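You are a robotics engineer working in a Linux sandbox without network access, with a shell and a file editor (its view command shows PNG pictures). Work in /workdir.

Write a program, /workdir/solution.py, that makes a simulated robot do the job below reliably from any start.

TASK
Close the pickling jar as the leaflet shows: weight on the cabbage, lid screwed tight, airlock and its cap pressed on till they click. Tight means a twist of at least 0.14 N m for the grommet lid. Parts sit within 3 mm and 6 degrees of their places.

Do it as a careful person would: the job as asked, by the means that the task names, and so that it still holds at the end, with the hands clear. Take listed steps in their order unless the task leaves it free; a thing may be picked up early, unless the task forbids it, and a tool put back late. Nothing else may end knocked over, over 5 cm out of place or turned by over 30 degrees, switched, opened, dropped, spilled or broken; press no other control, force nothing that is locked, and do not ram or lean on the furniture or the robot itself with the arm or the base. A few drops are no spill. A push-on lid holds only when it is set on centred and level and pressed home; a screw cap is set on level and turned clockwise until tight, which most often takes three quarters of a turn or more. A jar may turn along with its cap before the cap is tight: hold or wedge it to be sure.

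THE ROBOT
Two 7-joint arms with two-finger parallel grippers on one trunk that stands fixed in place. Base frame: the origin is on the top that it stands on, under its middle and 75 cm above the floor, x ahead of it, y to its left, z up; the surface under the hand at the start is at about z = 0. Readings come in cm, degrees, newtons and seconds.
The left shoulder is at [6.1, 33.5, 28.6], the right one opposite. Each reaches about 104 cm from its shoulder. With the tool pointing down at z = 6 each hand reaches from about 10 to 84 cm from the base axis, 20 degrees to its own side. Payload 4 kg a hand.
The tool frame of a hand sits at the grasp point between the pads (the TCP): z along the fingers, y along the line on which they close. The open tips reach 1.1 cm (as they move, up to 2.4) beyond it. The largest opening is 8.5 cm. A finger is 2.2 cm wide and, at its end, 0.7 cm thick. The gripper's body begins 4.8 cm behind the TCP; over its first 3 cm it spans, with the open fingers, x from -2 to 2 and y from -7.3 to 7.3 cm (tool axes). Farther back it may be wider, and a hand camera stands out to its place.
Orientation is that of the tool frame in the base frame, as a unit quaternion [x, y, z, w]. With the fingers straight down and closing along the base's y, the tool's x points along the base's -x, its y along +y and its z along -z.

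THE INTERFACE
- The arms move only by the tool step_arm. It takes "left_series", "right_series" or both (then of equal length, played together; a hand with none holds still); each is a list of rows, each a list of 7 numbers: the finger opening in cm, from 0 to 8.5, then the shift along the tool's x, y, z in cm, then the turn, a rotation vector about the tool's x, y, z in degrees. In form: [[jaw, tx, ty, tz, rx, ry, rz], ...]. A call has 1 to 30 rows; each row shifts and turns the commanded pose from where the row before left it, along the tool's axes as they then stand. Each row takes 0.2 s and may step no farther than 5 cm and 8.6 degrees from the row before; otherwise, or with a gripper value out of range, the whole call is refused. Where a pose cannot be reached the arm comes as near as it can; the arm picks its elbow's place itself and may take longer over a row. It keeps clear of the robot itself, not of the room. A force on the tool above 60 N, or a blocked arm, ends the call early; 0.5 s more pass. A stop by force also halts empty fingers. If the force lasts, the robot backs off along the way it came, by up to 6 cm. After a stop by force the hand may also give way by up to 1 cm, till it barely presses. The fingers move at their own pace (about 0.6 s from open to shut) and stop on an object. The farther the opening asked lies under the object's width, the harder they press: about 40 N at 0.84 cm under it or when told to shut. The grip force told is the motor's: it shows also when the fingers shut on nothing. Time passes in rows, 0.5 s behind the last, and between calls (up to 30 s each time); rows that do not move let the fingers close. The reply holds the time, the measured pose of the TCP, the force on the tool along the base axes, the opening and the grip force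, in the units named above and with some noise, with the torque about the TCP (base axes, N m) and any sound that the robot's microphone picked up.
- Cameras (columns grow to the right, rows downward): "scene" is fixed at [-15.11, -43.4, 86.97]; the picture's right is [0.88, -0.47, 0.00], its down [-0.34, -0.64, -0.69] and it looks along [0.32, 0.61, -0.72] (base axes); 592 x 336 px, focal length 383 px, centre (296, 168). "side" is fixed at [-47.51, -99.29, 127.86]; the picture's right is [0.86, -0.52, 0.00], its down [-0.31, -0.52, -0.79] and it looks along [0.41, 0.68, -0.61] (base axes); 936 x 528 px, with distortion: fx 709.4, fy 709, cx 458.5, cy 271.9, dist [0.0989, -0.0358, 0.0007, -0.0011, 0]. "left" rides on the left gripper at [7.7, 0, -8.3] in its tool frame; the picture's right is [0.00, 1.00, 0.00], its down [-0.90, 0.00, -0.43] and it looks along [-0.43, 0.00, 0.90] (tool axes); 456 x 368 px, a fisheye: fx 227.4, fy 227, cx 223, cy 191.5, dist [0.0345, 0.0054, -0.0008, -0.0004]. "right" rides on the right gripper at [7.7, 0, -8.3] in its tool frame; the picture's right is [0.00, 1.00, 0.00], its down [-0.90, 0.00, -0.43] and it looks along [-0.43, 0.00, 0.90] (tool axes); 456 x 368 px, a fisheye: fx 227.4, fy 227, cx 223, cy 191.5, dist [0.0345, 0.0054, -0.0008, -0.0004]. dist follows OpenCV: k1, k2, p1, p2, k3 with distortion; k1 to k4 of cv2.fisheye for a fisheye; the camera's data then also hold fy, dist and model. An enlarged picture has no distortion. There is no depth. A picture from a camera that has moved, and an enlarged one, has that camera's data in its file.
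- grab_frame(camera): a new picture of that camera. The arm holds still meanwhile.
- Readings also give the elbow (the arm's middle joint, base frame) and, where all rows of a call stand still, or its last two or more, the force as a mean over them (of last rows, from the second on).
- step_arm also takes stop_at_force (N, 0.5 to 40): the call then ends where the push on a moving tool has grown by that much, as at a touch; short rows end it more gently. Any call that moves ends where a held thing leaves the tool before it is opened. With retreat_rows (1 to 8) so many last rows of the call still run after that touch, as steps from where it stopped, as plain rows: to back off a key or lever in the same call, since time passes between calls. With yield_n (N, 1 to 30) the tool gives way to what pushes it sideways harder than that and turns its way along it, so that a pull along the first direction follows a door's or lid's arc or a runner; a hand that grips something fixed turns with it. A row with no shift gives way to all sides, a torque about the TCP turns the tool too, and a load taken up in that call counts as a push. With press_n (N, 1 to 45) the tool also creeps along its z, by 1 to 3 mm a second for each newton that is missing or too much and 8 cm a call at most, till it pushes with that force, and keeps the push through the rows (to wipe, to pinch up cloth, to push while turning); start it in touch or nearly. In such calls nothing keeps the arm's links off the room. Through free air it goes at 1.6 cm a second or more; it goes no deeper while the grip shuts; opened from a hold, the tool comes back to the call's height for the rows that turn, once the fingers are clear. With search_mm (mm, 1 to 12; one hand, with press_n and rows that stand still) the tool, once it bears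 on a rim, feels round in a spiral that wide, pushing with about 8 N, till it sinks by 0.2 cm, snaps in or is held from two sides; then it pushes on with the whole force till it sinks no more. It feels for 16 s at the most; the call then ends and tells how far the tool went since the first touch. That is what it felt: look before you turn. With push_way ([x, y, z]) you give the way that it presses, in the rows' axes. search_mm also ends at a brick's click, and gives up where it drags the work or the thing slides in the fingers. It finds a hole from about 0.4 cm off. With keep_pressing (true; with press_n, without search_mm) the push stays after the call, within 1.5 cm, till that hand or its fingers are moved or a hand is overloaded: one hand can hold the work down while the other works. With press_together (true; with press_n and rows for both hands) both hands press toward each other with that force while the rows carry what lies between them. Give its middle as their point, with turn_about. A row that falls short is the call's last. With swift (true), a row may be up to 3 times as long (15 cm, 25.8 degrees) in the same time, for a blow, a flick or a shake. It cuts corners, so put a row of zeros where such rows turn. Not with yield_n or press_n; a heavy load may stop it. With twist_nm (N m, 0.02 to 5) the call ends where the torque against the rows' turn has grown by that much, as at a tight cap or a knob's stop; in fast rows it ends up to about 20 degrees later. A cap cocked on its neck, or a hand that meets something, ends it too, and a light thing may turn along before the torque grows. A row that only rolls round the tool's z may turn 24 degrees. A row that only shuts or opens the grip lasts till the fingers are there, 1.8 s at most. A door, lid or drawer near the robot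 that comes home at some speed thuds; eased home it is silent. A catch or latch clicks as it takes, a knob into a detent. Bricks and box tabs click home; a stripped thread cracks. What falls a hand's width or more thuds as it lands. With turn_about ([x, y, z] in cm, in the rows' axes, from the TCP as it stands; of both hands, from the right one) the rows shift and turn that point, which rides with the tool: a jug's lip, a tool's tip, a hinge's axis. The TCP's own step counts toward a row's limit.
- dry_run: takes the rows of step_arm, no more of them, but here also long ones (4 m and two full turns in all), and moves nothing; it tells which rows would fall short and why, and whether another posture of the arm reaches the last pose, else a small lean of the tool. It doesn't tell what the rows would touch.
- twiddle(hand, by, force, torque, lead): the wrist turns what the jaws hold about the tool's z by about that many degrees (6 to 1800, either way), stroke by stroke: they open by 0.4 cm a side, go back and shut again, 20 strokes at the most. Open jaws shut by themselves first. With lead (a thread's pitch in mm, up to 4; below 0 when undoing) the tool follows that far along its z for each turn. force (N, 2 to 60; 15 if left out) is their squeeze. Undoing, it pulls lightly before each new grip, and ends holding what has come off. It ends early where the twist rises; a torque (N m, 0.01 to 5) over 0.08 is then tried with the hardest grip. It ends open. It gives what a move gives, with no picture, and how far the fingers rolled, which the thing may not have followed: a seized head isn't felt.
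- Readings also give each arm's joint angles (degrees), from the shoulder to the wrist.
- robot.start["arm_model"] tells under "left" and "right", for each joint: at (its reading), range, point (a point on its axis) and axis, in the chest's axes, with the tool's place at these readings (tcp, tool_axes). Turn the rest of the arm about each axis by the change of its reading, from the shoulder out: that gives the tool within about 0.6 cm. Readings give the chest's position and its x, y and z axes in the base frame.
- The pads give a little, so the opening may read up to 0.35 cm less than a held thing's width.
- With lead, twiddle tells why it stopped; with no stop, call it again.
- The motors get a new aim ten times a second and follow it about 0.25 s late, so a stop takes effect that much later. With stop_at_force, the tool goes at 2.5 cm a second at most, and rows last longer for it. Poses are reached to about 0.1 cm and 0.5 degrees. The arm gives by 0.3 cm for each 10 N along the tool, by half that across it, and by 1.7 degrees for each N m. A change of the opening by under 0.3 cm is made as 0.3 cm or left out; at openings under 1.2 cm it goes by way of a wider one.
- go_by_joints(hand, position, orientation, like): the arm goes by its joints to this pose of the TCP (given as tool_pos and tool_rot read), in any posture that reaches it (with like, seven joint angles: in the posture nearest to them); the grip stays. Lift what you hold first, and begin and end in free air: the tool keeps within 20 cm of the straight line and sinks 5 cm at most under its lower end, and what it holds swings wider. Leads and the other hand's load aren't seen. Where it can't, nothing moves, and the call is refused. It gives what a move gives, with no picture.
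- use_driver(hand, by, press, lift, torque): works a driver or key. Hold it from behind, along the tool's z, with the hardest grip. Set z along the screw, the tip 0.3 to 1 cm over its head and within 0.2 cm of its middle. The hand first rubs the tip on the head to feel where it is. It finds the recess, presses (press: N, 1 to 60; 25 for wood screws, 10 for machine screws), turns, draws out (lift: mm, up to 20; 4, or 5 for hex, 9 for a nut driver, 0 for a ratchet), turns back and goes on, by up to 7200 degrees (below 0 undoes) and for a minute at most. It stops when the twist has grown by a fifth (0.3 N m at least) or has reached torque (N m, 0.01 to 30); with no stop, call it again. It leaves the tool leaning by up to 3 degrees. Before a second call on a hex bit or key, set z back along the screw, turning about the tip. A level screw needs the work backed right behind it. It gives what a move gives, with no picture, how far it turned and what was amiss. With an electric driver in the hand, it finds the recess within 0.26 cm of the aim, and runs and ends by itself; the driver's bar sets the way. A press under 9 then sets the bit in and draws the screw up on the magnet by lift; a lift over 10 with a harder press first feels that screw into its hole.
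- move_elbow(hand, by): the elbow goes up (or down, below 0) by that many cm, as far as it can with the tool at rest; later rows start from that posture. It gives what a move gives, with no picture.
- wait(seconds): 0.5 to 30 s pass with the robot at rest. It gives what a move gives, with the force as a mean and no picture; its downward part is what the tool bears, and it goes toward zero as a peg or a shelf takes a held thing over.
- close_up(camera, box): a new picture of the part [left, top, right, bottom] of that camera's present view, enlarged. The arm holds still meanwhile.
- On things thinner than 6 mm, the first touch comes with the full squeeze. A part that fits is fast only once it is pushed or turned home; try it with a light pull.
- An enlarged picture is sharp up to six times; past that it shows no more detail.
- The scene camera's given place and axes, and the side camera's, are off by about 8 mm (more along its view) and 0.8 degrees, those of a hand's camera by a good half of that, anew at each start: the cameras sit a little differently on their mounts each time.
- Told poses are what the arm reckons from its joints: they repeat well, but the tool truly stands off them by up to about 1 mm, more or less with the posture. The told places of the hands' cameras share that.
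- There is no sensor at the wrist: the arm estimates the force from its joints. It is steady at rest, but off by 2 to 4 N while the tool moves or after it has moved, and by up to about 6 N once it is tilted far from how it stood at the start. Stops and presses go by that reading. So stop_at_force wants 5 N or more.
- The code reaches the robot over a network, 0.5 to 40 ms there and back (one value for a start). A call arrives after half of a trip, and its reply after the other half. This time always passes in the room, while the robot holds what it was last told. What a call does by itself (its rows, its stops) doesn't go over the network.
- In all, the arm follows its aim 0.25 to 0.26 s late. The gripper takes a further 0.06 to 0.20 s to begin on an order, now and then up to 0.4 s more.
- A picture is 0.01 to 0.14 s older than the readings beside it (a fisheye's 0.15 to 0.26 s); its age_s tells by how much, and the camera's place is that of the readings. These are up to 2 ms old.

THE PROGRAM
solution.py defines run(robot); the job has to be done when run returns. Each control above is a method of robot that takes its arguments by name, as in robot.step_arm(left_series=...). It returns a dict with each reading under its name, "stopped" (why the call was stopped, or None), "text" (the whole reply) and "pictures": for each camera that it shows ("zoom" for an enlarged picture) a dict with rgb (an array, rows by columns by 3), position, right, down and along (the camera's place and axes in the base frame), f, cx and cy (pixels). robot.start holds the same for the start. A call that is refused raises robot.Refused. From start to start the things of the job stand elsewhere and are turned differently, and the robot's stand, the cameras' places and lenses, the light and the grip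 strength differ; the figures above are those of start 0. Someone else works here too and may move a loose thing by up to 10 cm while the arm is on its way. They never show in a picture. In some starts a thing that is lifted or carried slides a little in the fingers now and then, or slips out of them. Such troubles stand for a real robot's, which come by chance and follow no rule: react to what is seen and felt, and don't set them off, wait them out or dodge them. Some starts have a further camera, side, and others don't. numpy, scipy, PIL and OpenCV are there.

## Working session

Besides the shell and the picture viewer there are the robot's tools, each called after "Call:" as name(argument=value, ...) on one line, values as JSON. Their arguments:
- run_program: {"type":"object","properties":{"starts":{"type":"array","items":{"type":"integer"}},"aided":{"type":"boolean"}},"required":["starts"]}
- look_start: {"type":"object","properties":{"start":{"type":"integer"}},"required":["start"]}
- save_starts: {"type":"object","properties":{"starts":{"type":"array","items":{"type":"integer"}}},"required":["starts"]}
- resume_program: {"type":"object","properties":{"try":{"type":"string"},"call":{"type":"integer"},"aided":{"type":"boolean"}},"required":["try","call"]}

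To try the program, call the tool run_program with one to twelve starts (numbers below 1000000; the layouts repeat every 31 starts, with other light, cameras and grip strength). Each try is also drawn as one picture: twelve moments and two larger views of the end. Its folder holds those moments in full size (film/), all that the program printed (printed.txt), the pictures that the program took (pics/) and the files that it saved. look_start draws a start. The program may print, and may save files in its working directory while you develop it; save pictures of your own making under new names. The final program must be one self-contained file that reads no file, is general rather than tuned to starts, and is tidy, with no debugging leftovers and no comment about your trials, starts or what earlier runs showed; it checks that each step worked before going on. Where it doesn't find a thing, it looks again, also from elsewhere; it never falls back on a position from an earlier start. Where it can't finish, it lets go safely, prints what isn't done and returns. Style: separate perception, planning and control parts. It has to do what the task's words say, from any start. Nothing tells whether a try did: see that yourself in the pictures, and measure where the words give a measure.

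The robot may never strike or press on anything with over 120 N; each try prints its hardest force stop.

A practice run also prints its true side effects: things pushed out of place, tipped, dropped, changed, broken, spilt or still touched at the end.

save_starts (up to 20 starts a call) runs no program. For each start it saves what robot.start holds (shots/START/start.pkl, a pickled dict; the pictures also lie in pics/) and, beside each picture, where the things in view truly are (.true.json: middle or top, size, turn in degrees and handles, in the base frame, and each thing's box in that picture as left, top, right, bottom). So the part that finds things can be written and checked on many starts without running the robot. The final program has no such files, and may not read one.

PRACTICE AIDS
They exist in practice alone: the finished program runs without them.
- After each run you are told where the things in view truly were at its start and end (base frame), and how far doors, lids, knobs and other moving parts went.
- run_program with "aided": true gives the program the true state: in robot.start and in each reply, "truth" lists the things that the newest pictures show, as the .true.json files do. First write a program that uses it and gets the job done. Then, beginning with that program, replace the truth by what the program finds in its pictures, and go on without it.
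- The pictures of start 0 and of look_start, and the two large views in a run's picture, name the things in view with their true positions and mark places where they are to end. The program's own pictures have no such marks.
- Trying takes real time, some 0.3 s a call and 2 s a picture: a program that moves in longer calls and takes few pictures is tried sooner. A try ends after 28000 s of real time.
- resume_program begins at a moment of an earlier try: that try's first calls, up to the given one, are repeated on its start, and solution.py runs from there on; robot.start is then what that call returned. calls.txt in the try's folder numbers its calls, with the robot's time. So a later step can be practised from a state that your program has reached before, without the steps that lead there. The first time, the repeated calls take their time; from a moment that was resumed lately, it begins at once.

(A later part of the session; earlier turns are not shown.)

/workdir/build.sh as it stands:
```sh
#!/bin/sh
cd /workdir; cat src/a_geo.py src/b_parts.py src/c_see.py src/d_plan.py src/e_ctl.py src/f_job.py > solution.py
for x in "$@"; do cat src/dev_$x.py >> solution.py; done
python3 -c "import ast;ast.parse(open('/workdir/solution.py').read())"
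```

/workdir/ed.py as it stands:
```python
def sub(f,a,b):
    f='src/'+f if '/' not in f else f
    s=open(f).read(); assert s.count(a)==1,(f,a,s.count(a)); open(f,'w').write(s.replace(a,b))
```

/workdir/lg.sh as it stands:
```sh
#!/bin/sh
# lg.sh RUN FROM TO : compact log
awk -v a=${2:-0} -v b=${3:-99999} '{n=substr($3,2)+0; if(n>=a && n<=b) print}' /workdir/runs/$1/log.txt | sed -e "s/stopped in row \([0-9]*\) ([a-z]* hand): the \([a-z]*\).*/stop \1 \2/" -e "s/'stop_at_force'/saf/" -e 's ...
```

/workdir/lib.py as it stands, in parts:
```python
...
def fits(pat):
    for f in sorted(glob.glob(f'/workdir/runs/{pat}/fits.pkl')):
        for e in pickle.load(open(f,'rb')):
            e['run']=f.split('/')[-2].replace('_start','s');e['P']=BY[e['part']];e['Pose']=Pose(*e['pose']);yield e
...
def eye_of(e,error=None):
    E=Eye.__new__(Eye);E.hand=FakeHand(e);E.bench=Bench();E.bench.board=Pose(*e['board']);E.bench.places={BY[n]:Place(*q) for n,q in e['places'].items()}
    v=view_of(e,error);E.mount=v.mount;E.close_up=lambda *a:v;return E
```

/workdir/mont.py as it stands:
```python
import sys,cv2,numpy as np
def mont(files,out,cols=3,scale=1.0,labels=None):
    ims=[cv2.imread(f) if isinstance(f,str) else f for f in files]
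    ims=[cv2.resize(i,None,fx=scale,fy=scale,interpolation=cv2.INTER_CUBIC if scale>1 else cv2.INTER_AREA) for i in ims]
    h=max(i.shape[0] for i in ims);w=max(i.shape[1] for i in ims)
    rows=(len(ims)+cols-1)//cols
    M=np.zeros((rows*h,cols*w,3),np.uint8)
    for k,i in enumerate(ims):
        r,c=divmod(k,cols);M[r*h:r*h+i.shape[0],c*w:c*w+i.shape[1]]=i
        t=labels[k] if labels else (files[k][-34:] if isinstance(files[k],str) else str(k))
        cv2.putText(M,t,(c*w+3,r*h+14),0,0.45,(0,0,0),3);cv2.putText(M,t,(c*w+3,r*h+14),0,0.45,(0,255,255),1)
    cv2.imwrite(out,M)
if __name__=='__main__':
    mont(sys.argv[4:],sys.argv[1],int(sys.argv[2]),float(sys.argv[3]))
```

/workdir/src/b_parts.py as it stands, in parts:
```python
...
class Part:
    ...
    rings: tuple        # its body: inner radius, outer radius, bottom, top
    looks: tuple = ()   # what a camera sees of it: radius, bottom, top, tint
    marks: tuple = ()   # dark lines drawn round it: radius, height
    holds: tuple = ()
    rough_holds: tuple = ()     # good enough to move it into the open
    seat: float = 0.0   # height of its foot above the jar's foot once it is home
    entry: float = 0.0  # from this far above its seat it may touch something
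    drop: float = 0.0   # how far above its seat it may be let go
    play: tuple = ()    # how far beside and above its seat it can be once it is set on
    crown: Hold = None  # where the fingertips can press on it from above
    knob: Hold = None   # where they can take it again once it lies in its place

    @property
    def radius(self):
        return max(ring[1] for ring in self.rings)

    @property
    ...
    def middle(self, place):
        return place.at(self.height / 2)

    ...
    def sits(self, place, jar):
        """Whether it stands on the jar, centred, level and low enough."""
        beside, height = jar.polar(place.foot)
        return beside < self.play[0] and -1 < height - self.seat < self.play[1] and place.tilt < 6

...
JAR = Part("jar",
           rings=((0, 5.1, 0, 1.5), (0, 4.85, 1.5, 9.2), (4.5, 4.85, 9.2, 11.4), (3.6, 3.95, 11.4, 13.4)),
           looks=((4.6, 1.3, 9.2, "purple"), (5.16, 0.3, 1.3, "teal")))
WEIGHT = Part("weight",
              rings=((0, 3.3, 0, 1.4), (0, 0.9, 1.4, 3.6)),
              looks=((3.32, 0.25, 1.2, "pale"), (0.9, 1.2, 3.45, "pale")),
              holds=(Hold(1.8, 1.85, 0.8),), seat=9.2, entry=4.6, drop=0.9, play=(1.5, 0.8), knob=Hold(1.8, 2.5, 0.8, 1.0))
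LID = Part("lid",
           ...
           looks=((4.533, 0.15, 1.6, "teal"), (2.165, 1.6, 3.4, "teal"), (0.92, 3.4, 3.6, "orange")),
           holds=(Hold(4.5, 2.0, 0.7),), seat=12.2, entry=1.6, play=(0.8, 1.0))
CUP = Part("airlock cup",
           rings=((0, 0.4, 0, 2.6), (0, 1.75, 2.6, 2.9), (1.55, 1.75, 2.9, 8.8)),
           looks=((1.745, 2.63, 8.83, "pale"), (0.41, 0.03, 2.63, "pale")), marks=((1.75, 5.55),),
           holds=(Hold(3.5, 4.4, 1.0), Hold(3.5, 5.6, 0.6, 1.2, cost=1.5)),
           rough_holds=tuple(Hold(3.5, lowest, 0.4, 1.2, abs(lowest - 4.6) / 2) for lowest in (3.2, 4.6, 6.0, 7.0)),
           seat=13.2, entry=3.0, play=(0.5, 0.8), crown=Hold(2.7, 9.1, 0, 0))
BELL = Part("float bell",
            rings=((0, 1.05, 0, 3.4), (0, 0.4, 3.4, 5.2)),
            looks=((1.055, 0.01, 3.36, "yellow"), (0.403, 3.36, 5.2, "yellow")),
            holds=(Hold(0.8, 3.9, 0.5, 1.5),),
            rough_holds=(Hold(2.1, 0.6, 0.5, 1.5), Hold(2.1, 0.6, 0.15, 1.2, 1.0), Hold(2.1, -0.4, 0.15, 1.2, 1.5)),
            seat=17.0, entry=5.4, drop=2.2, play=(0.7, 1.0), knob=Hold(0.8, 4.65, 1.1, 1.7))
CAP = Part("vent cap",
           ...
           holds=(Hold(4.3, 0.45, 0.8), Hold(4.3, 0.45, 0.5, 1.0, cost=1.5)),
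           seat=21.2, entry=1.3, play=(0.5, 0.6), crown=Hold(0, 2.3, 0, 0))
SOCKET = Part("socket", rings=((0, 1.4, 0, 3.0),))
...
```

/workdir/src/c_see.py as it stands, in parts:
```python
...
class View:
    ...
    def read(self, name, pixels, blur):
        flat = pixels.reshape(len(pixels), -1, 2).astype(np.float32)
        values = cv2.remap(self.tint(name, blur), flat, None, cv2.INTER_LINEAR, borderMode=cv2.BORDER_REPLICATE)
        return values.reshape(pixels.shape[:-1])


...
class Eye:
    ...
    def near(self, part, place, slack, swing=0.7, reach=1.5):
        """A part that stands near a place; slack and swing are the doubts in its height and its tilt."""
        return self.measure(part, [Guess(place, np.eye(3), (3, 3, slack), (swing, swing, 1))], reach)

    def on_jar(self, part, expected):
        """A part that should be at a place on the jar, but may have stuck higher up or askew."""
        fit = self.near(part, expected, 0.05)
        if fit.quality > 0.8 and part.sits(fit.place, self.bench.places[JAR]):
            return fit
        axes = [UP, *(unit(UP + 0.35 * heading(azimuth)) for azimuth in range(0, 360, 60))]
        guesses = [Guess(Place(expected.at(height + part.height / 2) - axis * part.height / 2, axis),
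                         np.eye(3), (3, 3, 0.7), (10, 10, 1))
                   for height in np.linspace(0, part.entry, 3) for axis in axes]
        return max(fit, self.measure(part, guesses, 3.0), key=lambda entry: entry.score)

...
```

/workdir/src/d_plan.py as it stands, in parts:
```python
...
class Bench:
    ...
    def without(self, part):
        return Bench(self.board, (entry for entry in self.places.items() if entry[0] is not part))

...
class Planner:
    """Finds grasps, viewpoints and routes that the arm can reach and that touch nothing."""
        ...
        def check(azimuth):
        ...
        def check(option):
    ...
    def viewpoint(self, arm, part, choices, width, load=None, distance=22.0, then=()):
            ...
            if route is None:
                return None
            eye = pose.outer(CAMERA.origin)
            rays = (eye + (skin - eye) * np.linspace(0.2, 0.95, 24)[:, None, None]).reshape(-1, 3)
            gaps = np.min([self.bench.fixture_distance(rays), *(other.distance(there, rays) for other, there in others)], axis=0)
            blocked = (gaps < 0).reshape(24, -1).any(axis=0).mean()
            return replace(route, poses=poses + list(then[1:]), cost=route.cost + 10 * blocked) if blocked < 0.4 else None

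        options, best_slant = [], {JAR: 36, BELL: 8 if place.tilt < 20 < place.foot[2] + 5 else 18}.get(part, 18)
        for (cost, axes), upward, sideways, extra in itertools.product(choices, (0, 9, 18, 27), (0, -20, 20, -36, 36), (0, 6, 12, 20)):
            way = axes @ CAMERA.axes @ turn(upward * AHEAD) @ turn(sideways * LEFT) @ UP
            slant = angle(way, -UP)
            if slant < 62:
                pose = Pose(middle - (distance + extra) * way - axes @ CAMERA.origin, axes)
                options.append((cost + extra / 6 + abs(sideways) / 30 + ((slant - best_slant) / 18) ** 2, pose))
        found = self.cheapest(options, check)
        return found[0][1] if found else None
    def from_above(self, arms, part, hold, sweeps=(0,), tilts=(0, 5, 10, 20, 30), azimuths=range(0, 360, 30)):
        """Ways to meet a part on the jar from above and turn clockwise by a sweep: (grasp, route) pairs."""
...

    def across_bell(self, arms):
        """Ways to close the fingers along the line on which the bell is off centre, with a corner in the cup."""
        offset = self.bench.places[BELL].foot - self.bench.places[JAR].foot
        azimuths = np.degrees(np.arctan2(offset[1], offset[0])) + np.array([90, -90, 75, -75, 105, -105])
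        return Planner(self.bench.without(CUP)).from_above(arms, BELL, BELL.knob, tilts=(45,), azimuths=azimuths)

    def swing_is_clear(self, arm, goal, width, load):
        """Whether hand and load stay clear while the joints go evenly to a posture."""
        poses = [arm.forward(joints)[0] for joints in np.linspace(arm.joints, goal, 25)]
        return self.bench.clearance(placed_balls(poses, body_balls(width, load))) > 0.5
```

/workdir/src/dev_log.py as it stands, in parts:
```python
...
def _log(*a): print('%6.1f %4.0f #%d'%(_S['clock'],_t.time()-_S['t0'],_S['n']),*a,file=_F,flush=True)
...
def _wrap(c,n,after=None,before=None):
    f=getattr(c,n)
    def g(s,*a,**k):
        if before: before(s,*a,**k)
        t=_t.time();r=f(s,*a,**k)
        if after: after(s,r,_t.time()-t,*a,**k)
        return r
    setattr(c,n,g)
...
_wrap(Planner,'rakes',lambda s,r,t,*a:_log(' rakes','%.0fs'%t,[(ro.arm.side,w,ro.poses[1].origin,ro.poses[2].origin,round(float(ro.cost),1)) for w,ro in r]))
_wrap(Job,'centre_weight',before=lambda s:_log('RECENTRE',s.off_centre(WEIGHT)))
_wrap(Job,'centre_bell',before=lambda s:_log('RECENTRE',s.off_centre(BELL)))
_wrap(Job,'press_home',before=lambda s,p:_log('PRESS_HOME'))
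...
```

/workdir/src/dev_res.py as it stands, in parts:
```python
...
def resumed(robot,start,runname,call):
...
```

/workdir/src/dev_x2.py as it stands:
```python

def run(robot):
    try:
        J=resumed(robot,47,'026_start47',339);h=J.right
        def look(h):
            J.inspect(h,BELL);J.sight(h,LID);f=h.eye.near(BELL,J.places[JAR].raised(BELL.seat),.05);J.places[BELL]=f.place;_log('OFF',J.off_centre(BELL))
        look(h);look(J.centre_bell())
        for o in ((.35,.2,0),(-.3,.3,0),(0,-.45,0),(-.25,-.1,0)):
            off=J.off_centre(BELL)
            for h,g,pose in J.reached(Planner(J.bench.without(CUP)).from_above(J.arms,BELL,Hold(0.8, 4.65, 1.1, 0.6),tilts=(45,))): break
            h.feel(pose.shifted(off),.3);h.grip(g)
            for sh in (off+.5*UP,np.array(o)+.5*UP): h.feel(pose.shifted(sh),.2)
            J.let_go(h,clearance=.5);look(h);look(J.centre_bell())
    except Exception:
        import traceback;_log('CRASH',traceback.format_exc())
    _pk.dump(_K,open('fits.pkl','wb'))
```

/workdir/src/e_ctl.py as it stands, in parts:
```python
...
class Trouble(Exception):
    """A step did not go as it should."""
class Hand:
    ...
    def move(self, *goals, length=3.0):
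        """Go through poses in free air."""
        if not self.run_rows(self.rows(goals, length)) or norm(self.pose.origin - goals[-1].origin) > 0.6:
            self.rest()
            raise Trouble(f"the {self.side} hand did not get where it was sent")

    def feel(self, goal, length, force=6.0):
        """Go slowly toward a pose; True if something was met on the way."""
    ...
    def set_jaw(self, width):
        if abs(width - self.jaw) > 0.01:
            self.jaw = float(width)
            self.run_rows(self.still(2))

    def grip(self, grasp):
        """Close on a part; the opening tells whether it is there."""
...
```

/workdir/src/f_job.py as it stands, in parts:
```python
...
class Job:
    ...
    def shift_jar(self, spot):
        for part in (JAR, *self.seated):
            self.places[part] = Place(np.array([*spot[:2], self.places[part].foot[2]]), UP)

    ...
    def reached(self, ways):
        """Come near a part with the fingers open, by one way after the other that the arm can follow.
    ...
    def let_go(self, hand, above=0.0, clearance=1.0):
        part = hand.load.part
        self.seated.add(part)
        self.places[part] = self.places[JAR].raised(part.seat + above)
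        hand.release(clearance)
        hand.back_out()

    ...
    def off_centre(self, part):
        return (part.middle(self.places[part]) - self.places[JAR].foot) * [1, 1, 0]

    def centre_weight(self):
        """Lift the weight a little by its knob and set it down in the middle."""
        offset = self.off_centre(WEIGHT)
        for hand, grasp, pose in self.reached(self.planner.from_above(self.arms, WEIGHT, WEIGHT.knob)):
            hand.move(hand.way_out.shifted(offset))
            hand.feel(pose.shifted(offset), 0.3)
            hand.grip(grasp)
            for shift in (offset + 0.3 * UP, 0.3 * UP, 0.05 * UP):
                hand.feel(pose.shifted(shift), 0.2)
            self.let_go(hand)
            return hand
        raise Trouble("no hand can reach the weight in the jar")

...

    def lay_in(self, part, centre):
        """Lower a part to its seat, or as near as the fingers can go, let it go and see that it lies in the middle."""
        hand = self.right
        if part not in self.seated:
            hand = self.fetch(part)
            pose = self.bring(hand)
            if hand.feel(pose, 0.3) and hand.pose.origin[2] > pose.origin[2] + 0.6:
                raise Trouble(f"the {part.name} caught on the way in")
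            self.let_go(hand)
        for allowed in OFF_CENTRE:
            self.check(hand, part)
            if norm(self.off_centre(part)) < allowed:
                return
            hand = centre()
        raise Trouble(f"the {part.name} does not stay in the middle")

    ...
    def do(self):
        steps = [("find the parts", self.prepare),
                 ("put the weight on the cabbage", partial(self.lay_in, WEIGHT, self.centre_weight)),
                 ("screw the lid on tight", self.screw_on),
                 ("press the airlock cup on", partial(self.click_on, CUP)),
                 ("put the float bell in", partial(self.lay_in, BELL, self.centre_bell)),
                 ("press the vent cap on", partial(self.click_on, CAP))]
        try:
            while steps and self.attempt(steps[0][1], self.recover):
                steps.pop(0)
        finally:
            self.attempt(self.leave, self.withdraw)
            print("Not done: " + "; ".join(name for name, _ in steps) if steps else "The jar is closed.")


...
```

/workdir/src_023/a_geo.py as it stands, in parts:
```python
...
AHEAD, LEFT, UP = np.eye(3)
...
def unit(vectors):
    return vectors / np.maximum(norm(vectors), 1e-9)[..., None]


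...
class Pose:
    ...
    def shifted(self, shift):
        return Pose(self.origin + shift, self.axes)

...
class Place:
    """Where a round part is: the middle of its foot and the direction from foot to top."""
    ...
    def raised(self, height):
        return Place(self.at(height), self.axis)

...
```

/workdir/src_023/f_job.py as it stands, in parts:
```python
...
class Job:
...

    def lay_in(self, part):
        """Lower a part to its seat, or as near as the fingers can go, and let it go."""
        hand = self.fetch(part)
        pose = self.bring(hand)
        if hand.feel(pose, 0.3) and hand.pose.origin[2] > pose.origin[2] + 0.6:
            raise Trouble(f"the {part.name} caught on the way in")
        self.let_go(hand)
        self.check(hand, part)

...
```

View /workdir/v/a.png

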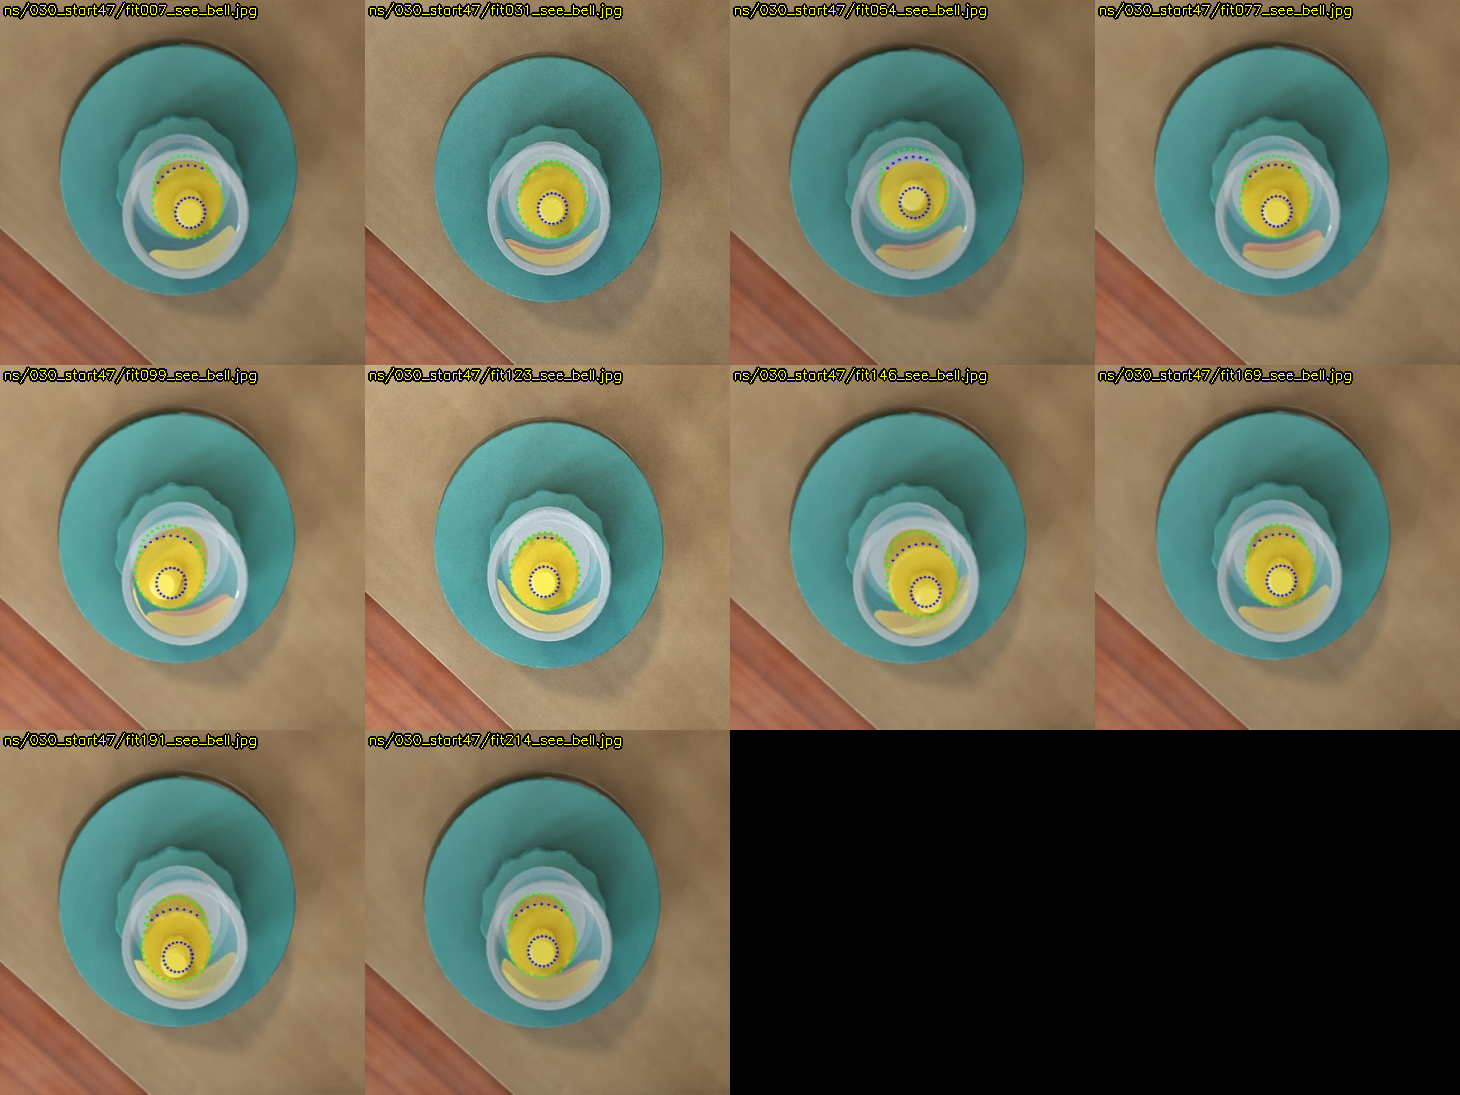

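```bash
cd /workdir && cat > t17.py <<'E'
from lib import *
for e in itertools.chain(fits('030*'),fits('026*')):
    if e['P'] is not BELL or e['tag']!='see' or e['fit'][0][2]<15: continue
    E=eye_of(e);jar=Place(*e['places']['jar']);seat=jar.raised(17);o=''
    for sw in (3,6):
        f=E.near(BELL,seat,.05,sw);o+=' | q%.2f s%.2f %s %.1f'%(f.quality,f.score,(BELL.middle(f.place)-jar.foot)[:2],f.place.tilt)
    print(e['run'],e['n'],'q%.2f'%e['fit'][2],(e['fit'][0]-jar.foot)[:2],o,e['truth']['tilt'])
E
python3 t17.py
```

```text
030s47 7 q0.89 [ 0.14 -0.06]  | q0.97 s0.76 [ 0.15 -0.04] 2.1 | q0.97 s0.75 [ 0.15 -0.04] 2.5 0
030s47 31 q1.00 [0.14 0.  ]  | q1.00 s0.87 [0.15 0.02] 0.9 | q1.00 s0.87 [0.15 0.02] 1.0 0
030s47 54 q0.89 [0.28 0.24]  | q0.88 s0.69 [0.27 0.22] 2.9 | q0.91 s0.77 [0.26 0.19] 5.3 6
030s47 77 q0.89 [0.07 0.09]  | q0.98 s0.74 [0.08 0.11] 2.8 | q1.00 s0.75 [0.08 0.11] 3.3 0
030s47 99 q0.68 [-0.25  0.23]  | q1.00 s0.81 [-0.22  0.22] 5.0 | q1.00 s0.82 [-0.23  0.22] 5.4 5
030s47 123 q1.00 [-0.17  0.02]  | q1.00 s0.85 [-0.15  0.04] 1.1 | q1.00 s0.85 [-0.15  0.04] 1.2 0
030s47 146 q0.95 [ 0.03 -0.31]  | q1.00 s0.86 [ 0.02 -0.35] 3.2 | q1.00 s0.87 [ 0.02 -0.35] 3.4 7
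030s47 169 q1.00 [ 0.01 -0.08]  | q1.00 s0.87 [ 0.03 -0.07] 0.8 | q1.00 s0.87 [ 0.03 -0.07] 0.8 0
030s47 191 q0.97 [-0.27 -0.08]  | q1.00 s0.87 [-0.3  -0.08] 2.7 | q1.00 s0.88 [-0.3  -0.09] 2.9 7
030s47 214 q1.00 [-0.2   0.03]  | q1.00 s0.87 [-0.18  0.05] 0.9 | q1.00 s0.86 [-0.18  0.05] 0.9 0
026s11 323 q0.89 [-0.12  0.01]  | q0.89 s0.75 [-0.12  0.01] 0.7 | q0.89 s0.75 [-0.12  0.01] 0.8 0
026s12 285 q0.99 [ 0.15 -0.07]  | q0.99 s0.84 [ 0.16 -0.06] 0.6 | q0.99 s0.84 [ 0.16 -0.06] 0.6 0
026s15 273 q0.98 [ 0.1  -0.18]  | q0.98 s0.78 [ 0.1  -0.18] 0.9 | q0.98 s0.78 [ 0.1  -0.18] 1.0 0
026s3 272 q0.97 [-0.01 -0.04]  | q0.97 s0.86 [-0.   -0.04] 0.5 | q0.97 s0.85 [-0.   -0.04] 0.6 0
026s45 369 q0.96 [ 0.13 -0.11]  | q0.96 s0.76 [ 0.14 -0.11] 0.5 | q0.96 s0.75 [ 0.14 -0.11] 0.6 0
026s47 339 q0.99 [ 0.17 -0.17]  | q1.00 s0.79 [ 0.17 -0.16] 0.7 | q1.00 s0.79 [ 0.17 -0.17] 0.8 0
```

```bash
cd /workdir && python3 - <<'E'
import ed,re
s=open('src/b_parts.py').read()
s=s.replace("play=(1.5, 0.8)","play=(1.5, 0.8, 6)").replace("play=(0.8, 1.0)","play=(0.8, 1.0, 6)").replace("play=(0.5, 0.8)","play=(0.5, 0.8, 6)").replace("play=(0.7, 1.0)","play=(0.7, 1.0, 12)").replace("play=(0.5, 0.6)","play=(0.5, 0.6, 6)")
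s=s.replace("# how far beside and above its seat it can be once it is set on","# how far beside and above its seat, and how tilted, it can be once it is set on")
s=s.replace("and place.tilt < 6","and place.tilt < self.play[2]")
open('src/b_parts.py','w').write(s)
ed.sub('c_see.py','fit = self.near(part, expected, 0.05)\n','fit = self.near(part, expected, 0.05, 4 if part is BELL else 0.7)\n')
ed.sub('d_plan.py',"options, best_slant = [], {JAR: 36, BELL: 8 if place.tilt < 20 < place.foot[2] + 5 else 18}.get(part, 18)","""in_cup = part is BELL and place.foot[2] > JAR.height
        options, best_slant = [], 36 if part is JAR else 0 if in_cup else 18""")
s=open('src/f_job.py').read()
a=s.index('    def centre_weight(self');b=s.index('    def lay_in(self')
s=s[:a]+'''    def reseat(self, hand, grasp, goal):
        """Take a part by its knob, lift it a little and set it down with the tool at a goal."""
        hand.grip(grasp)
        for pose in (hand.pose.shifted(0.3 * UP), goal.shifted(0.3 * UP), goal.shifted(0.05 * UP)):
            hand.feel(pose, 0.2)
        self.let_go(hand, clearance=0.6)
        return hand

    def centre_weight(self):
        offset = self.off_centre(WEIGHT)
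        for hand, grasp, pose in self.reached(self.planner.from_above(self.arms, WEIGHT, WEIGHT.knob)):
            hand.move(hand.way_out.shifted(offset))
            hand.feel(pose.shifted(offset), 0.3)
            return self.reseat(hand, grasp, pose)
        raise Trouble("no hand can reach the weight in the jar")

    def centre_bell(self):
        """The fingers push the knob toward the middle from the cup's rim, until they fit into the cup."""
        for hand, grasp, pose in self.reached(self.planner.across_bell(self.arms)):
            hand.feel(pose.shifted(-0.3 * UP), 0.15)
            pose = pose.shifted((hand.pose.origin[2] - 0.35 - pose.origin[2]) * UP)
            hand.set_jaw(grasp.span + 0.5)
            hand.feel(pose, 0.15)
            return self.reseat(hand, grasp, pose)
        raise Trouble("no hand can reach the bell in the cup")

'''+s[b:]
open('src/f_job.py','w').write(s)
E
sed -i 's/f=h.eye.near(BELL,J.places\[JAR\].raised(BELL.seat),.05);J.places\[BELL\]=f.place;_log/J.check(h,BELL);_log/; s/J.inspect(h,BELL);J.sight(h,LID);//' src/dev_x2.py
./build.sh log res x2
```

```text
(no output)
```

Call:
resume_program(try="026_start47", call=340, aided=true)

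```text
start 47: the program ran to its end; ended at 783 s after 116 calls; force stops 0; side effects: none; picture: runs/031_start47/film.png
truly, at the start (base frame, cm): pickling jar middle [22.1, -11.7, 7.8], turned -90.0 degrees; pickle weight middle [32.1, -25.3, 2.9], turned 144.0 degrees; float bell middle [8.6, -23.3, 1.0], turned -90.0 degrees; grommet lid middle [24.9, 6.3, 2.9], turned -168.0 degrees; airlock cup middle [27.5, 25.7, 1.8], turned -81.0 degrees; vent cap middle [18.6, -30.9, 2.1], turned -21.0 degrees; bean jug middle [47.0, -42.1, 4.3], turned -90.0 degrees; pickling leaflet middle [53.5, -12.6, 13.3], turned -90.0 degrees; masa ball middle [50.1, 14.9, 3.3]; masa ball middle [59.1, 13.9, 3.3]; pastry board middle [57.0, 25.0, 0.8], turned 180.0 degrees; pastry dough middle [57.1, 29.0, 3.3]; pickling board middle [25.6, -10.6, 2.1], turned -90.0 degrees
truly, at the end (base frame, cm): pickling jar middle [22.2, -11.5, 7.8], turned -94.0 degrees; pickle weight middle [22.3, -11.6, 12.1], turned 140.0 degrees; float bell middle [22.1, -11.5, 20.7], turned -104.0 degrees; grommet lid middle [22.2, -11.5, 15.1], turned 8.0 degrees; airlock cup middle [22.2, -11.5, 18.7], turned 69.0 degrees; vent cap middle [18.6, -30.9, 2.1], turned -21.0 degrees; pickling board middle [25.6, -10.6, 2.1], turned -90.0 degrees; pickling leaflet middle [53.5, -12.6, 13.3], turned -90.0 degrees; masa ball middle [50.1, 14.9, 3.3]; bean jug middle [47.0, -42.1, 4.3], turned -90.0 degrees
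truly, parts that move: cherry stoner plunger slides from 0 (shut) to 34 (open) mm: -0 at the start, -0 to -0 on the way, -0 at the end; nutcracker lever turns from -95 (shut) to 0 (open) degrees: -95 at the start, -95 to -95 on the way, -95 at the end
```

```bash
cd /workdir && ./lg.sh 031_start47 0 999 130 | grep -E "OFF|see float|let go|grip|TROUB"; grep -A12 CRASH runs/031_start47/log.txt
cat > src/dev_x3.py <<'E'

def run(robot):
    try:
        J=resumed(robot,47,'026_start47',94);h=J.right
        def look(h): J.check(h,WEIGHT);_log('OFF',J.off_centre(WEIGHT))
        look(h);look(J.centre_weight())
        for o in ((.35,.2,0),(-.8,.5,0),(0,-1.1,0)):
            off=J.off_centre(WEIGHT)
            for h,g,pose in J.reached(J.planner.from_above(J.arms,WEIGHT,WEIGHT.knob)): break
            h.feel(pose.shifted(off),.3);J.reseat(h,g,pose.shifted(o));look(h);look(J.centre_weight())
    except Exception:
        import traceback;_log('CRASH',traceback.format_exc())
    _pk.dump(_K,open('fits.pkl','wb'))
E
./build.sh log res x3
```

```text
 638.5 10 #7 fit see float bell q1.00 s0.92 [ 22.47 -11.49 18.12] t0.8 err [0.03 0.01 0.02] true tilt 0 offjar [0.2 0. ] r [61, -2
 638.5 10 #7 OFF [ 0.16 -0.01 0. ]
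 660.7 31 #20 grip right float bell 0.82 [ 22.04 -10.56 25.19]
 663.2 34 #23 let go float bell off -0.08 [-0.06 0.03] tilt 0.2
 671.9 44 #32 fit see float bell q1.00 s0.93 [ 22.38 -11.53 18.12] t0.8 err [ 0.05 -0.01 0.02] true tilt 0 offjar [0.1 0. ] r [76,
 671.9 44 #32 OFF [ 0.05 -0.03 0. ]
 685.8 55 #42 grip right float bell 0.75 [ 21.5 -11.05 25.27]
 688.0 58 #44 let go float bell off 0.47 [0.31 0.19] tilt 0.1
 695.8 71 #53 fit see float bell q1.00 s0.94 [ 22.54 -11.35 18.12] t1.9 err [0.09 0.02 0.02] true tilt 5 offjar [0.3 0.2] r [78, -
 695.8 71 #53 OFF [0.28 0.19 0. ]
 716.1 102 #67 grip right float bell 0.82 [ 22.92 -12.16 25.17]
 718.6 105 #70 let go float bell off -0.06 [-0. 0.01] tilt 0.1
 728.1 116 #79 fit see float bell q1.00 s0.93 [ 22.39 -11.39 18.12] t0.7 err [0.05 0.01 0.02] true tilt 0 offjar [0.1 0.1] r [62, 
 728.1 116 #79 OFF [0.05 0.1 0. ]
 742.1 128 #89 grip right float bell 0.75 [ 21.51 -10.95 25.26]
 744.2 131 #91 let go float bell off 0.50 [-0.27 0.19] tilt 0.3
 751.9 146 #100 fit see float bell q0.89 s0.70 [ 21.95 -11.25 18.12] t1.1 err [-0. 0.06 0.02] true tilt 3 offjar [-0.2 0.2] r [66,
 751.9 146 #100 OFF [-0.31 0.23 0. ]
 783.3 200 #116 TROUBLE the fingers did not close on the float bell
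 hand.grip(grasp)
 File "solution.py", line 1295, in grip
 783.3  200 #116 CRASH Traceback (most recent call last):
  File "solution.py", line 2007, in run
    J.let_go(h,clearance=.5);look(h);look(J.centre_bell())
                                          ~~~~~~~~~~~~~^^
  File "solution.py", line 1944, in g
    t=_t.time();r=f(s,*a,**k)
                  ~^^^^^^^^^^
  File "solution.py", line 1762, in centre_bell
    return self.reseat(hand, grasp, pose)
           ~~~~~~~~~~~^^^^^^^^^^^^^^^^^^^
  File "solution.py", line 1741, in reseat
    hand.grip(grasp)
    ~~~~~~~~~^^^^^^^
```

Call:
resume_program(try="026_start47", call=95, aided=true)

```text
start 47: the program ran to its end; ended at 270 s after 99 calls; force stops 0; side effects: none; picture: runs/032_start47/film.png
truly, at the start (base frame, cm): pickling jar middle [22.1, -11.7, 7.8], turned -90.0 degrees; pickle weight middle [32.1, -25.3, 2.9], turned 144.0 degrees; float bell middle [8.6, -23.3, 1.0], turned -90.0 degrees; grommet lid middle [24.9, 6.3, 2.9], turned -168.0 degrees; airlock cup middle [27.5, 25.7, 1.8], turned -81.0 degrees; vent cap middle [18.6, -30.9, 2.1], turned -21.0 degrees; bean jug middle [47.0, -42.1, 4.3], turned -90.0 degrees; pickling leaflet middle [53.5, -12.6, 13.3], turned -90.0 degrees; masa ball middle [50.1, 14.9, 3.3]; masa ball middle [59.1, 13.9, 3.3]; pastry board middle [57.0, 25.0, 0.8], turned 180.0 degrees; pastry dough middle [57.1, 29.0, 3.3]; pickling board middle [25.6, -10.6, 2.1], turned -90.0 degrees
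truly, at the end (base frame, cm): pickling jar middle [22.1, -11.7, 7.8], turned -90.0 degrees; pickle weight middle [21.3, -11.1, 12.1], turned 143.0 degrees; float bell middle [8.6, -23.3, 1.0], turned -90.0 degrees; grommet lid middle [24.9, 6.3, 2.9], turned -168.0 degrees; airlock cup middle [27.5, 25.7, 1.8], turned -81.0 degrees; vent cap middle [18.6, -30.9, 2.1], turned -21.0 degrees; pickling board middle [25.6, -10.6, 2.1], turned -90.0 degrees; cherry stoner plunger middle [27.0, 64.0, 18.7], slid to -0.0 (shut 0.0, open 3.4); pickling leaflet middle [53.5, -12.6, 13.3], turned -90.0 degrees; nutcracker lever middle [40.8, 45.0, 19.6], turned to -95.0 degrees (shut -95.0, open 0.0); bean jug middle [47.0, -42.1, 4.3], turned -90.0 degrees
truly, parts that move: cherry stoner plunger slides from 0 (shut) to 34 (open) mm: -0 at the start, -0 to -0 on the way, -0 at the end; nutcracker lever turns from -95 (shut) to 0 (open) degrees: -95 at the start, -95 to -95 on the way, -95 at the end
```

```bash
cd /workdir && ./lg.sh 032_start47 0 999 130 | grep -E "OFF|see |let go|grip|TROUB|from_ab"; grep -A12 CRASH runs/032_start47/log.txt
```

```text
 165.8 140 #5 fit see jar q0.87 s0.62 [ 22.11 -11.65 1.12] t0.3 err [-0.02 0.03 0.02] true tilt 0 r [51, -4, -2, 121, 0, 63, -8]
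 165.8 141 #6 fit see weight q1.00 s0.85 [ 22.15 -11.75 10.32] t0.1 err [ 0.05 -0.05 0.02] true tilt 0 offjar [0. 0.] r [51, -4, -
 165.8 141 #6 OFF [ 0.04 -0.1 0. ]
 165.8 141 #6 from_above 0s [('right', 0, 0, 1.0), ('right', 0, 0, 1.0), ('right', 0, 0, 1.0)]
 173.1 148 #12 fit see jar q0.83 s0.57 [ 22.1 -11.73 1.13] t0.2 err [-0.02 -0.03 0.03] true tilt 0 r [35, 0, 1, 132, 0, 48, 26]
 180.3 154 #17 grip right weight 1.8 [ 22.11 -11.75 15.26]
 182.9 157 #20 let go weight off 0.04 [-0.02 -0.02] tilt 0.2
 191.3 166 #28 fit see jar q0.87 s0.61 [ 22.12 -11.64 1.12] t0.3 err [-0.01 0.04 0.02] true tilt 0 r [49, -3, -3, 120, 0, 63, -8]
 191.3 167 #29 fit see weight q1.00 s0.84 [ 22.12 -11.65 10.34] t0.1 err [ 0.02 -0.04 0.04] true tilt 0 offjar [0. 0.1] r [49, -3,
 191.3 167 #29 OFF [ 0. -0. 0.]
 191.3 167 #29 from_above 0s [('right', 0, 0, 0.9), ('right', 0, 0, 0.9), ('right', 0, 0, 1.0)]
 199.7 175 #36 fit see jar q0.81 s0.56 [ 22.12 -11.7 1.13] t0.2 err [ 0. -0.01 0.03] true tilt 0 r [36, 0, 1, 132, 0, 48, 25]
 206.0 181 #40 grip right weight 1.8 [ 21.97 -11.7 15.31]
 209.0 185 #43 let go weight off 0.08 [0.4 0.16] tilt 0.3
 217.6 194 #51 fit see jar q0.86 s0.60 [ 22.11 -11.66 1.12] t0.3 err [-0.02 0.01 0.02] true tilt 0 r [50, -3, -3, 120, 0, 63, -8]
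 217.6 195 #52 fit see weight q0.98 s0.79 [ 22.56 -11.35 10.34] t0.2 err [-0.03 -0.04 0.04] true tilt 0 offjar [0.5 0.4] r [50, -3
 217.6 195 #52 OFF [0.46 0.32 0. ]
 217.6 195 #52 from_above 0s [('right', 0, 0, 0.9), ('right', 0, 0, 1.2), ('right', -5, 0, 2.0)]
 225.8 202 #59 fit see jar q0.92 s0.65 [ 22.08 -11.58 1.12] t0.3 err [-0.02 0.08 0.02] true tilt 0 r [65, 4, -6, 129, 1, 48, -42]
 232.8 209 #64 grip right weight 1.8 [ 22.54 -11.36 15.27]
 235.8 213 #67 let go weight off 0.10 [0.01 0.05] tilt 0.2
 243.9 221 #75 fit see jar q0.88 s0.60 [ 22.11 -11.65 1.12] t0.3 err [-0.02 0.02 0.02] true tilt 0 r [52, -4, -1, 121, 0, 63, -8]
 243.9 221 #76 fit see weight q0.95 s0.80 [ 22.12 -11.63 10.34] t0.2 err [ 0.02 -0.03 0.04] true tilt 0 offjar [0. 0.1] r [52, -4,
 243.9 221 #76 OFF [0.01 0.03 0. ]
 243.9 222 #76 from_above 0s [('right', 0, 0, 0.9), ('right', 0, 0, 0.9), ('right', 0, 0, 1.0)]
 252.2 229 #83 fit see jar q0.81 s0.57 [ 22.11 -11.75 1.13] t0.2 err [-0.01 -0.05 0.03] true tilt 0 r [35, 0, 0, 132, 0, 48, 25]
 258.7 235 #87 grip right weight 1.8 [ 22.1 -11.71 15.28]
 262.1 240 #90 let go weight off 0.07 [-0.83 0.46] tilt 0.3
 270.2 248 #98 fit see jar q0.82 s0.56 [ 22.09 -11.67 1.12] t0.3 err [-0.03 0.01 0.02] true tilt 0 r [49, -4, -4, 121, 0, 63, -8]
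 270.2 249 #99 fit see weight q0.99 s0.81 [ 21.3 -11.16 10.34] t0.1 err [ 0. -0.06 0.04] true tilt 0 offjar [-0.8 0.6] r [49, -4, 
 270.2 249 #99 OFF [-0.79 0.51 0. ]
 270.2 249 #99 from_above 0s []
 270.2 249 #99 TROUBLE no hand can reach the weight in the jar
 270.2  249 #99 CRASH Traceback (most recent call last):
  File "solution.py", line 2004, in run
    h.feel(pose.shifted(off),.3);J.reseat(h,g,pose.shifted(o));look(h);look(J.centre_weight())
                                                                            ~~~~~~~~~~~~~~~^^
  File "solution.py", line 1944, in g
    t=_t.time();r=f(s,*a,**k)
                  ~^^^^^^^^^^
  File "solution.py", line 1753, in centre_weight
    raise Trouble("no hand can reach the weight in the jar")
<run_path>.Trouble: no hand can reach the weight in the jar
```

```bash
cd /workdir && ./lg.sh 031_start47 100 116 150 | grep -v "move err" | head -12; ./lg.sh 031_start47 60 67 150| grep step
```

```text
 751.9 146 #100 fit see float bell q0.89 s0.70 [ 21.95 -11.25 18.12] t1.1 err [-0. 0.06 0.02] true tilt 3 offjar [-0.2 0.2] r [66, -2, -3, 101, 0, 82,
 751.9 146 #100 checked float bell [-0.31 0.23 0. ]
 751.9 146 #100 OFF [-0.31 0.23 0. ]
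 751.9 146 #100 RECENTRE [-0.31 0.23 0. ]
 751.9 147 #100 from_above 0s [('left', -45, 0, 13.5), ('left', -45, 0, 13.6), ('left', -45, 0, 13.7)]
 768.9 176 #108 fit see lid q1.00 s0.83 [ 22.15 -11.57 13.29] t0.1 err [-0.06 -0.06 -0.01] true tilt 0 offjar [0. 0.] l [37, 25, -3, 97, -47, 74, -63]
 776.5 188 #111 step 26 {saf: 6.0} [22.78, -10.95, 25.61] F [0.6, 1.5, 0.8] T 0.16 w 2.55 ['stop 26 force
 777.9 191 #112 step 5 {saf: 6.0} [22.78, -10.95, 25.61] F [0.3, 1.2, 0.7] T 0.15 w 2.55 ['stop 4 force
 780.5 195 #114 step 4 {saf: 6.0} [22.79, -10.93, 25.73] F [-0.5, 2.1, 1.6] T 0.14 w 1.29 ['stop 4 force
 783.3 200 #116 TROUBLE the fingers did not close on the float bell
 783.3 200 #116 CRASH Traceback (most recent call last):
 711.6 94 #63 step 26 {saf: 6.0} [22.96, -12.19, 25.56] F [-1.8, -0.4, 2.9] T -0.38 w 2.55 ['stop 25 force
 712.8 96 #64 step 4 {saf: 6.0} [22.97, -12.19, 25.55] F [-2.2, -0.4, 3.3] T -0.47 w 2.55 ['stop 3 force
 715.0 100 #66 step 3 {saf: 6.0} [22.93, -12.15, 25.18] F [-2.3, 1.8, 2.7] T -0.17 w 1.33 
```

```bash
cd /workdir && python3 - <<'E'
import ed,re
s=open('src/d_plan.py').read()
a=s.index('    def across_bell(');b=s.index('    def swing_is_clear')
s=s[:a]+'''    def regrips(self, arms, part, offset):
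        """Ways to take a part by its knob where it lies off centre in its place.

        The pads lie along the weight's offset and close along the bell's; only their corners fit into the cup.
        """
        azimuths = np.degrees(np.arctan2(offset[1], offset[0])) + np.array([0, 180, 15, -15, 165, -165])
        if part is WEIGHT:
            return self.from_above(arms, part, part.knob, azimuths=azimuths)
        return Planner(self.bench.without(CUP)).from_above(arms, part, part.knob, tilts=(45,), azimuths=azimuths + 90)

'''+s[b:]
open('src/d_plan.py','w').write(s)
s=open('src/f_job.py').read()
a=s.index('    def reseat(self');b=s.index('    def lay_in(self')
s=s[:a]+'''    def centre(self, part):
        """Take a part by its knob, lift it a little and set it down in the middle; returns the hand."""
        offset = self.off_centre(part)
        self.shift_jar(self.places[JAR].foot)
        for hand, grasp, pose in self.reached(self.planner.regrips(self.arms, part, offset)):
            along = unit(np.cross(pose.axes[:, 1], UP))
            half = along * (offset @ along) / 2     # across that line, the closing fingers centre it
            hand.move(hand.way_out.shifted(half))
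            if part is BELL:    # the fingers come down on the cup's rim, and close until they fit into it
                hand.feel(pose.shifted(half - 0.3 * UP), 0.15)
                pose = pose.shifted((hand.pose.origin[2] - 0.35 - pose.origin[2]) * UP)
                hand.set_jaw(grasp.span + 0.5)
            hand.feel(pose.shifted(half), 0.2)
            hand.grip(grasp)
            for shift in (0.3 * UP + half, 0.3 * UP - half, 0.05 * UP - half):
                hand.feel(pose.shifted(shift), 0.2)
            self.let_go(hand, clearance=0.6)
            return hand
        raise Trouble(f"no hand can reach the {part.name} in its place")

'''+s[b:]
s=s.replace('def lay_in(self, part, centre)','def lay_in(self, part)').replace('hand = centre()','hand = self.centre(part)').replace(', self.centre_weight)',')').replace(', self.centre_bell)',')')
open('src/f_job.py','w').write(s)
ed.sub('dev_log.py',"""_wrap(Job,'centre_weight',before=lambda s:_log('RECENTRE',s.off_centre(WEIGHT)))
_wrap(Job,'centre_bell',before=lambda s:_log('RECENTRE',s.off_centre(BELL)))""","""_wrap(Job,'centre',before=lambda s,p:_log('RECENTRE',s.off_centre(p)))""")
E
cat > src/dev_x3.py <<'E'

def run(robot):
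    try:
        J=resumed(robot,47,'026_start47',94);h=J.right
        def look(h): J.check(h,WEIGHT);_log('OFF',J.off_centre(WEIGHT))
        look(h)
        for o in ((-.8,.5,0),(0,-1.15,0),(.2,.15,0)):
            off=J.off_centre(WEIGHT);o=np.array(o);J.shift_jar(J.places[JAR].foot)
            for h,g,pose in J.reached(J.planner.regrips(J.arms,WEIGHT,o)): break
            h.feel(pose.shifted(off-o/2),.3);h.grip(g)
            for sh in (off-o/2+.3*UP,o/2+.3*UP,o/2+.05*UP): h.feel(pose.shifted(sh),.2)
            J.let_go(h,clearance=.6);look(h);look(J.centre(WEIGHT))
    except Exception:
        import traceback;_log('CRASH',traceback.format_exc())
    _pk.dump(_K,open('fits.pkl','wb'))
E
./build.sh log res x3
```

```text
(no output)
```

Call:
resume_program(try="026_start47", call=95, aided=true)

```text
start 47: the program ran to its end; ended at 339 s after 147 calls; force stops 0; side effects: none; picture: runs/033_start47/film.png
truly, at the start (base frame, cm): pickling jar middle [22.1, -11.7, 7.8], turned -90.0 degrees; pickle weight middle [32.1, -25.3, 2.9], turned 144.0 degrees; float bell middle [8.6, -23.3, 1.0], turned -90.0 degrees; grommet lid middle [24.9, 6.3, 2.9], turned -168.0 degrees; airlock cup middle [27.5, 25.7, 1.8], turned -81.0 degrees; vent cap middle [18.6, -30.9, 2.1], turned -21.0 degrees; bean jug middle [47.0, -42.1, 4.3], turned -90.0 degrees; pickling leaflet middle [53.5, -12.6, 13.3], turned -90.0 degrees; masa ball middle [50.1, 14.9, 3.3]; masa ball middle [59.1, 13.9, 3.3]; pastry board middle [57.0, 25.0, 0.8], turned 180.0 degrees; pastry dough middle [57.1, 29.0, 3.3]; pickling board middle [25.6, -10.6, 2.1], turned -90.0 degrees
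truly, at the end (base frame, cm): pickling jar middle [22.1, -11.7, 7.8], turned -90.0 degrees; pickle weight middle [22.0, -11.7, 12.1], turned 145.0 degrees; float bell middle [8.6, -23.3, 1.0], turned -90.0 degrees; grommet lid middle [24.9, 6.3, 2.9], turned -168.0 degrees; airlock cup middle [27.5, 25.7, 1.8], turned -81.0 degrees; vent cap middle [18.6, -30.9, 2.1], turned -21.0 degrees; pickling board middle [25.6, -10.6, 2.1], turned -90.0 degrees; cherry stoner plunger middle [27.0, 64.0, 18.7], slid to -0.0 (shut 0.0, open 3.4); pickling leaflet middle [53.5, -12.6, 13.3], turned -90.0 degrees; nutcracker lever middle [40.8, 45.0, 19.6], turned to -95.0 degrees (shut -95.0, open 0.0); bean jug middle [47.0, -42.1, 4.3], turned -90.0 degrees
truly, parts that move: cherry stoner plunger slides from 0 (shut) to 34 (open) mm: -0 at the start, -0 to -0 on the way, -0 at the end; nutcracker lever turns from -95 (shut) to 0 (open) degrees: -95 at the start, -95 to -95 on the way, -95 at the end
```

```bash
cd /workdir && ./lg.sh 033_start47 0 999 130 | grep -E "OFF|see w|let go|grip|TROUB|stop"; grep -A12 CRASH runs/033_start47/log.txt; ./build.sh; cp -r src src_033
```

```text
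 165.9 6 #6 fit see weight q1.00 s0.85 [ 22.14 -11.75 10.32] t0.1 err [ 0.04 -0.05 0.02] true tilt 0 offjar [0. 0.] r [51, -4, -2,
 165.9 6 #6 OFF [ 0.05 -0.11 0. ]
 181.9 20 #16 grip right weight 1.77 [ 22.47 -11.93 15.17]
 185.6 26 #19 let go weight off 0.10 [-0.45 0.33] tilt 0.4
 196.2 36 #28 fit see weight q0.99 s0.82 [ 21.41 -11.24 10.33] t0.1 err [ 0.01 -0.04 0.03] true tilt 0 offjar [-0.7 0.5] r [49, -3
 196.2 36 #28 OFF [-0.7 0.42 0. ]
 214.6 53 #40 grip right weight 1.77 [ 21.74 -11.53 15.41]
 217.7 58 #43 let go weight off 0.15 [ 0.36 -0.06] tilt 0.3
 228.5 70 #52 fit see weight q0.98 s0.81 [ 22.07 -11.63 10.33] t0.1 err [-0.03 -0.02 0.03] true tilt 0 offjar [0. 0.1] r [50, -3, 
 228.5 70 #52 OFF [-0.01 0.04 0. ]
 243.7 85 #63 grip right weight 1.77 [ 22.22 -11. 15.17]
 247.6 92 #66 let go weight off -0.01 [ 0.03 -0.68] tilt 0.7
 256.6 102 #75 fit see weight q0.96 s0.82 [ 21.92 -12.89 10.33] t0.1 err [0.02 0.01 0.03] true tilt 0 offjar [-0.2 -1.2] r [50, -4
 256.6 102 #75 OFF [-0.17 -1.23 0. ]
 273.5 118 #87 grip right weight 1.77 [ 21.85 -12.07 15.35]
 274.8 120 #88 step 2 {saf: 6.0} [21.88, -12.23, 15.51] F [-3.2, 1.6, -0.8] T -0.01 w 1.77 ['stop 2 force
 278.1 126 #91 let go weight off 0.21 [0.23 0.59] tilt 0.2
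 286.7 135 #100 fit see weight q1.00 s0.82 [ 22.09 -11.7 10.33] t0.2 err [-0. 0. 0.03] true tilt 0 offjar [0. 0.] r [51, -4, -2, 1
 286.7 135 #100 OFF [ 0.01 -0.02 0. ]
 300.8 149 #111 grip right weight 1.77 [ 21.87 -11.68 15.3 ]
 303.6 153 #114 let go weight off 0.05 [ 0.06 -0.01] tilt 0.4
 311.4 163 #123 fit see weight q0.96 s0.80 [ 22.34 -11.46 10.32] t0.0 err [-0.06 -0.06 0.02] true tilt 0 offjar [0.3 0.3] r [51, -
 311.4 163 #123 OFF [0.25 0.22 0. ]
 327.9 179 #135 grip right weight 1.8 [ 22.31 -11.58 15.29]
 330.9 183 #138 let go weight off 0.11 [-0.16 -0.08] tilt 0.2
 339.3 192 #147 fit see weight q1.00 s0.86 [ 22. -11.73 10.33] t0.1 err [ 0. -0.03 0.03] true tilt 0 offjar [-0.1 0. ] r [52, -4, 
 339.3 192 #147 OFF [-0.1 -0.06 0. ]
```

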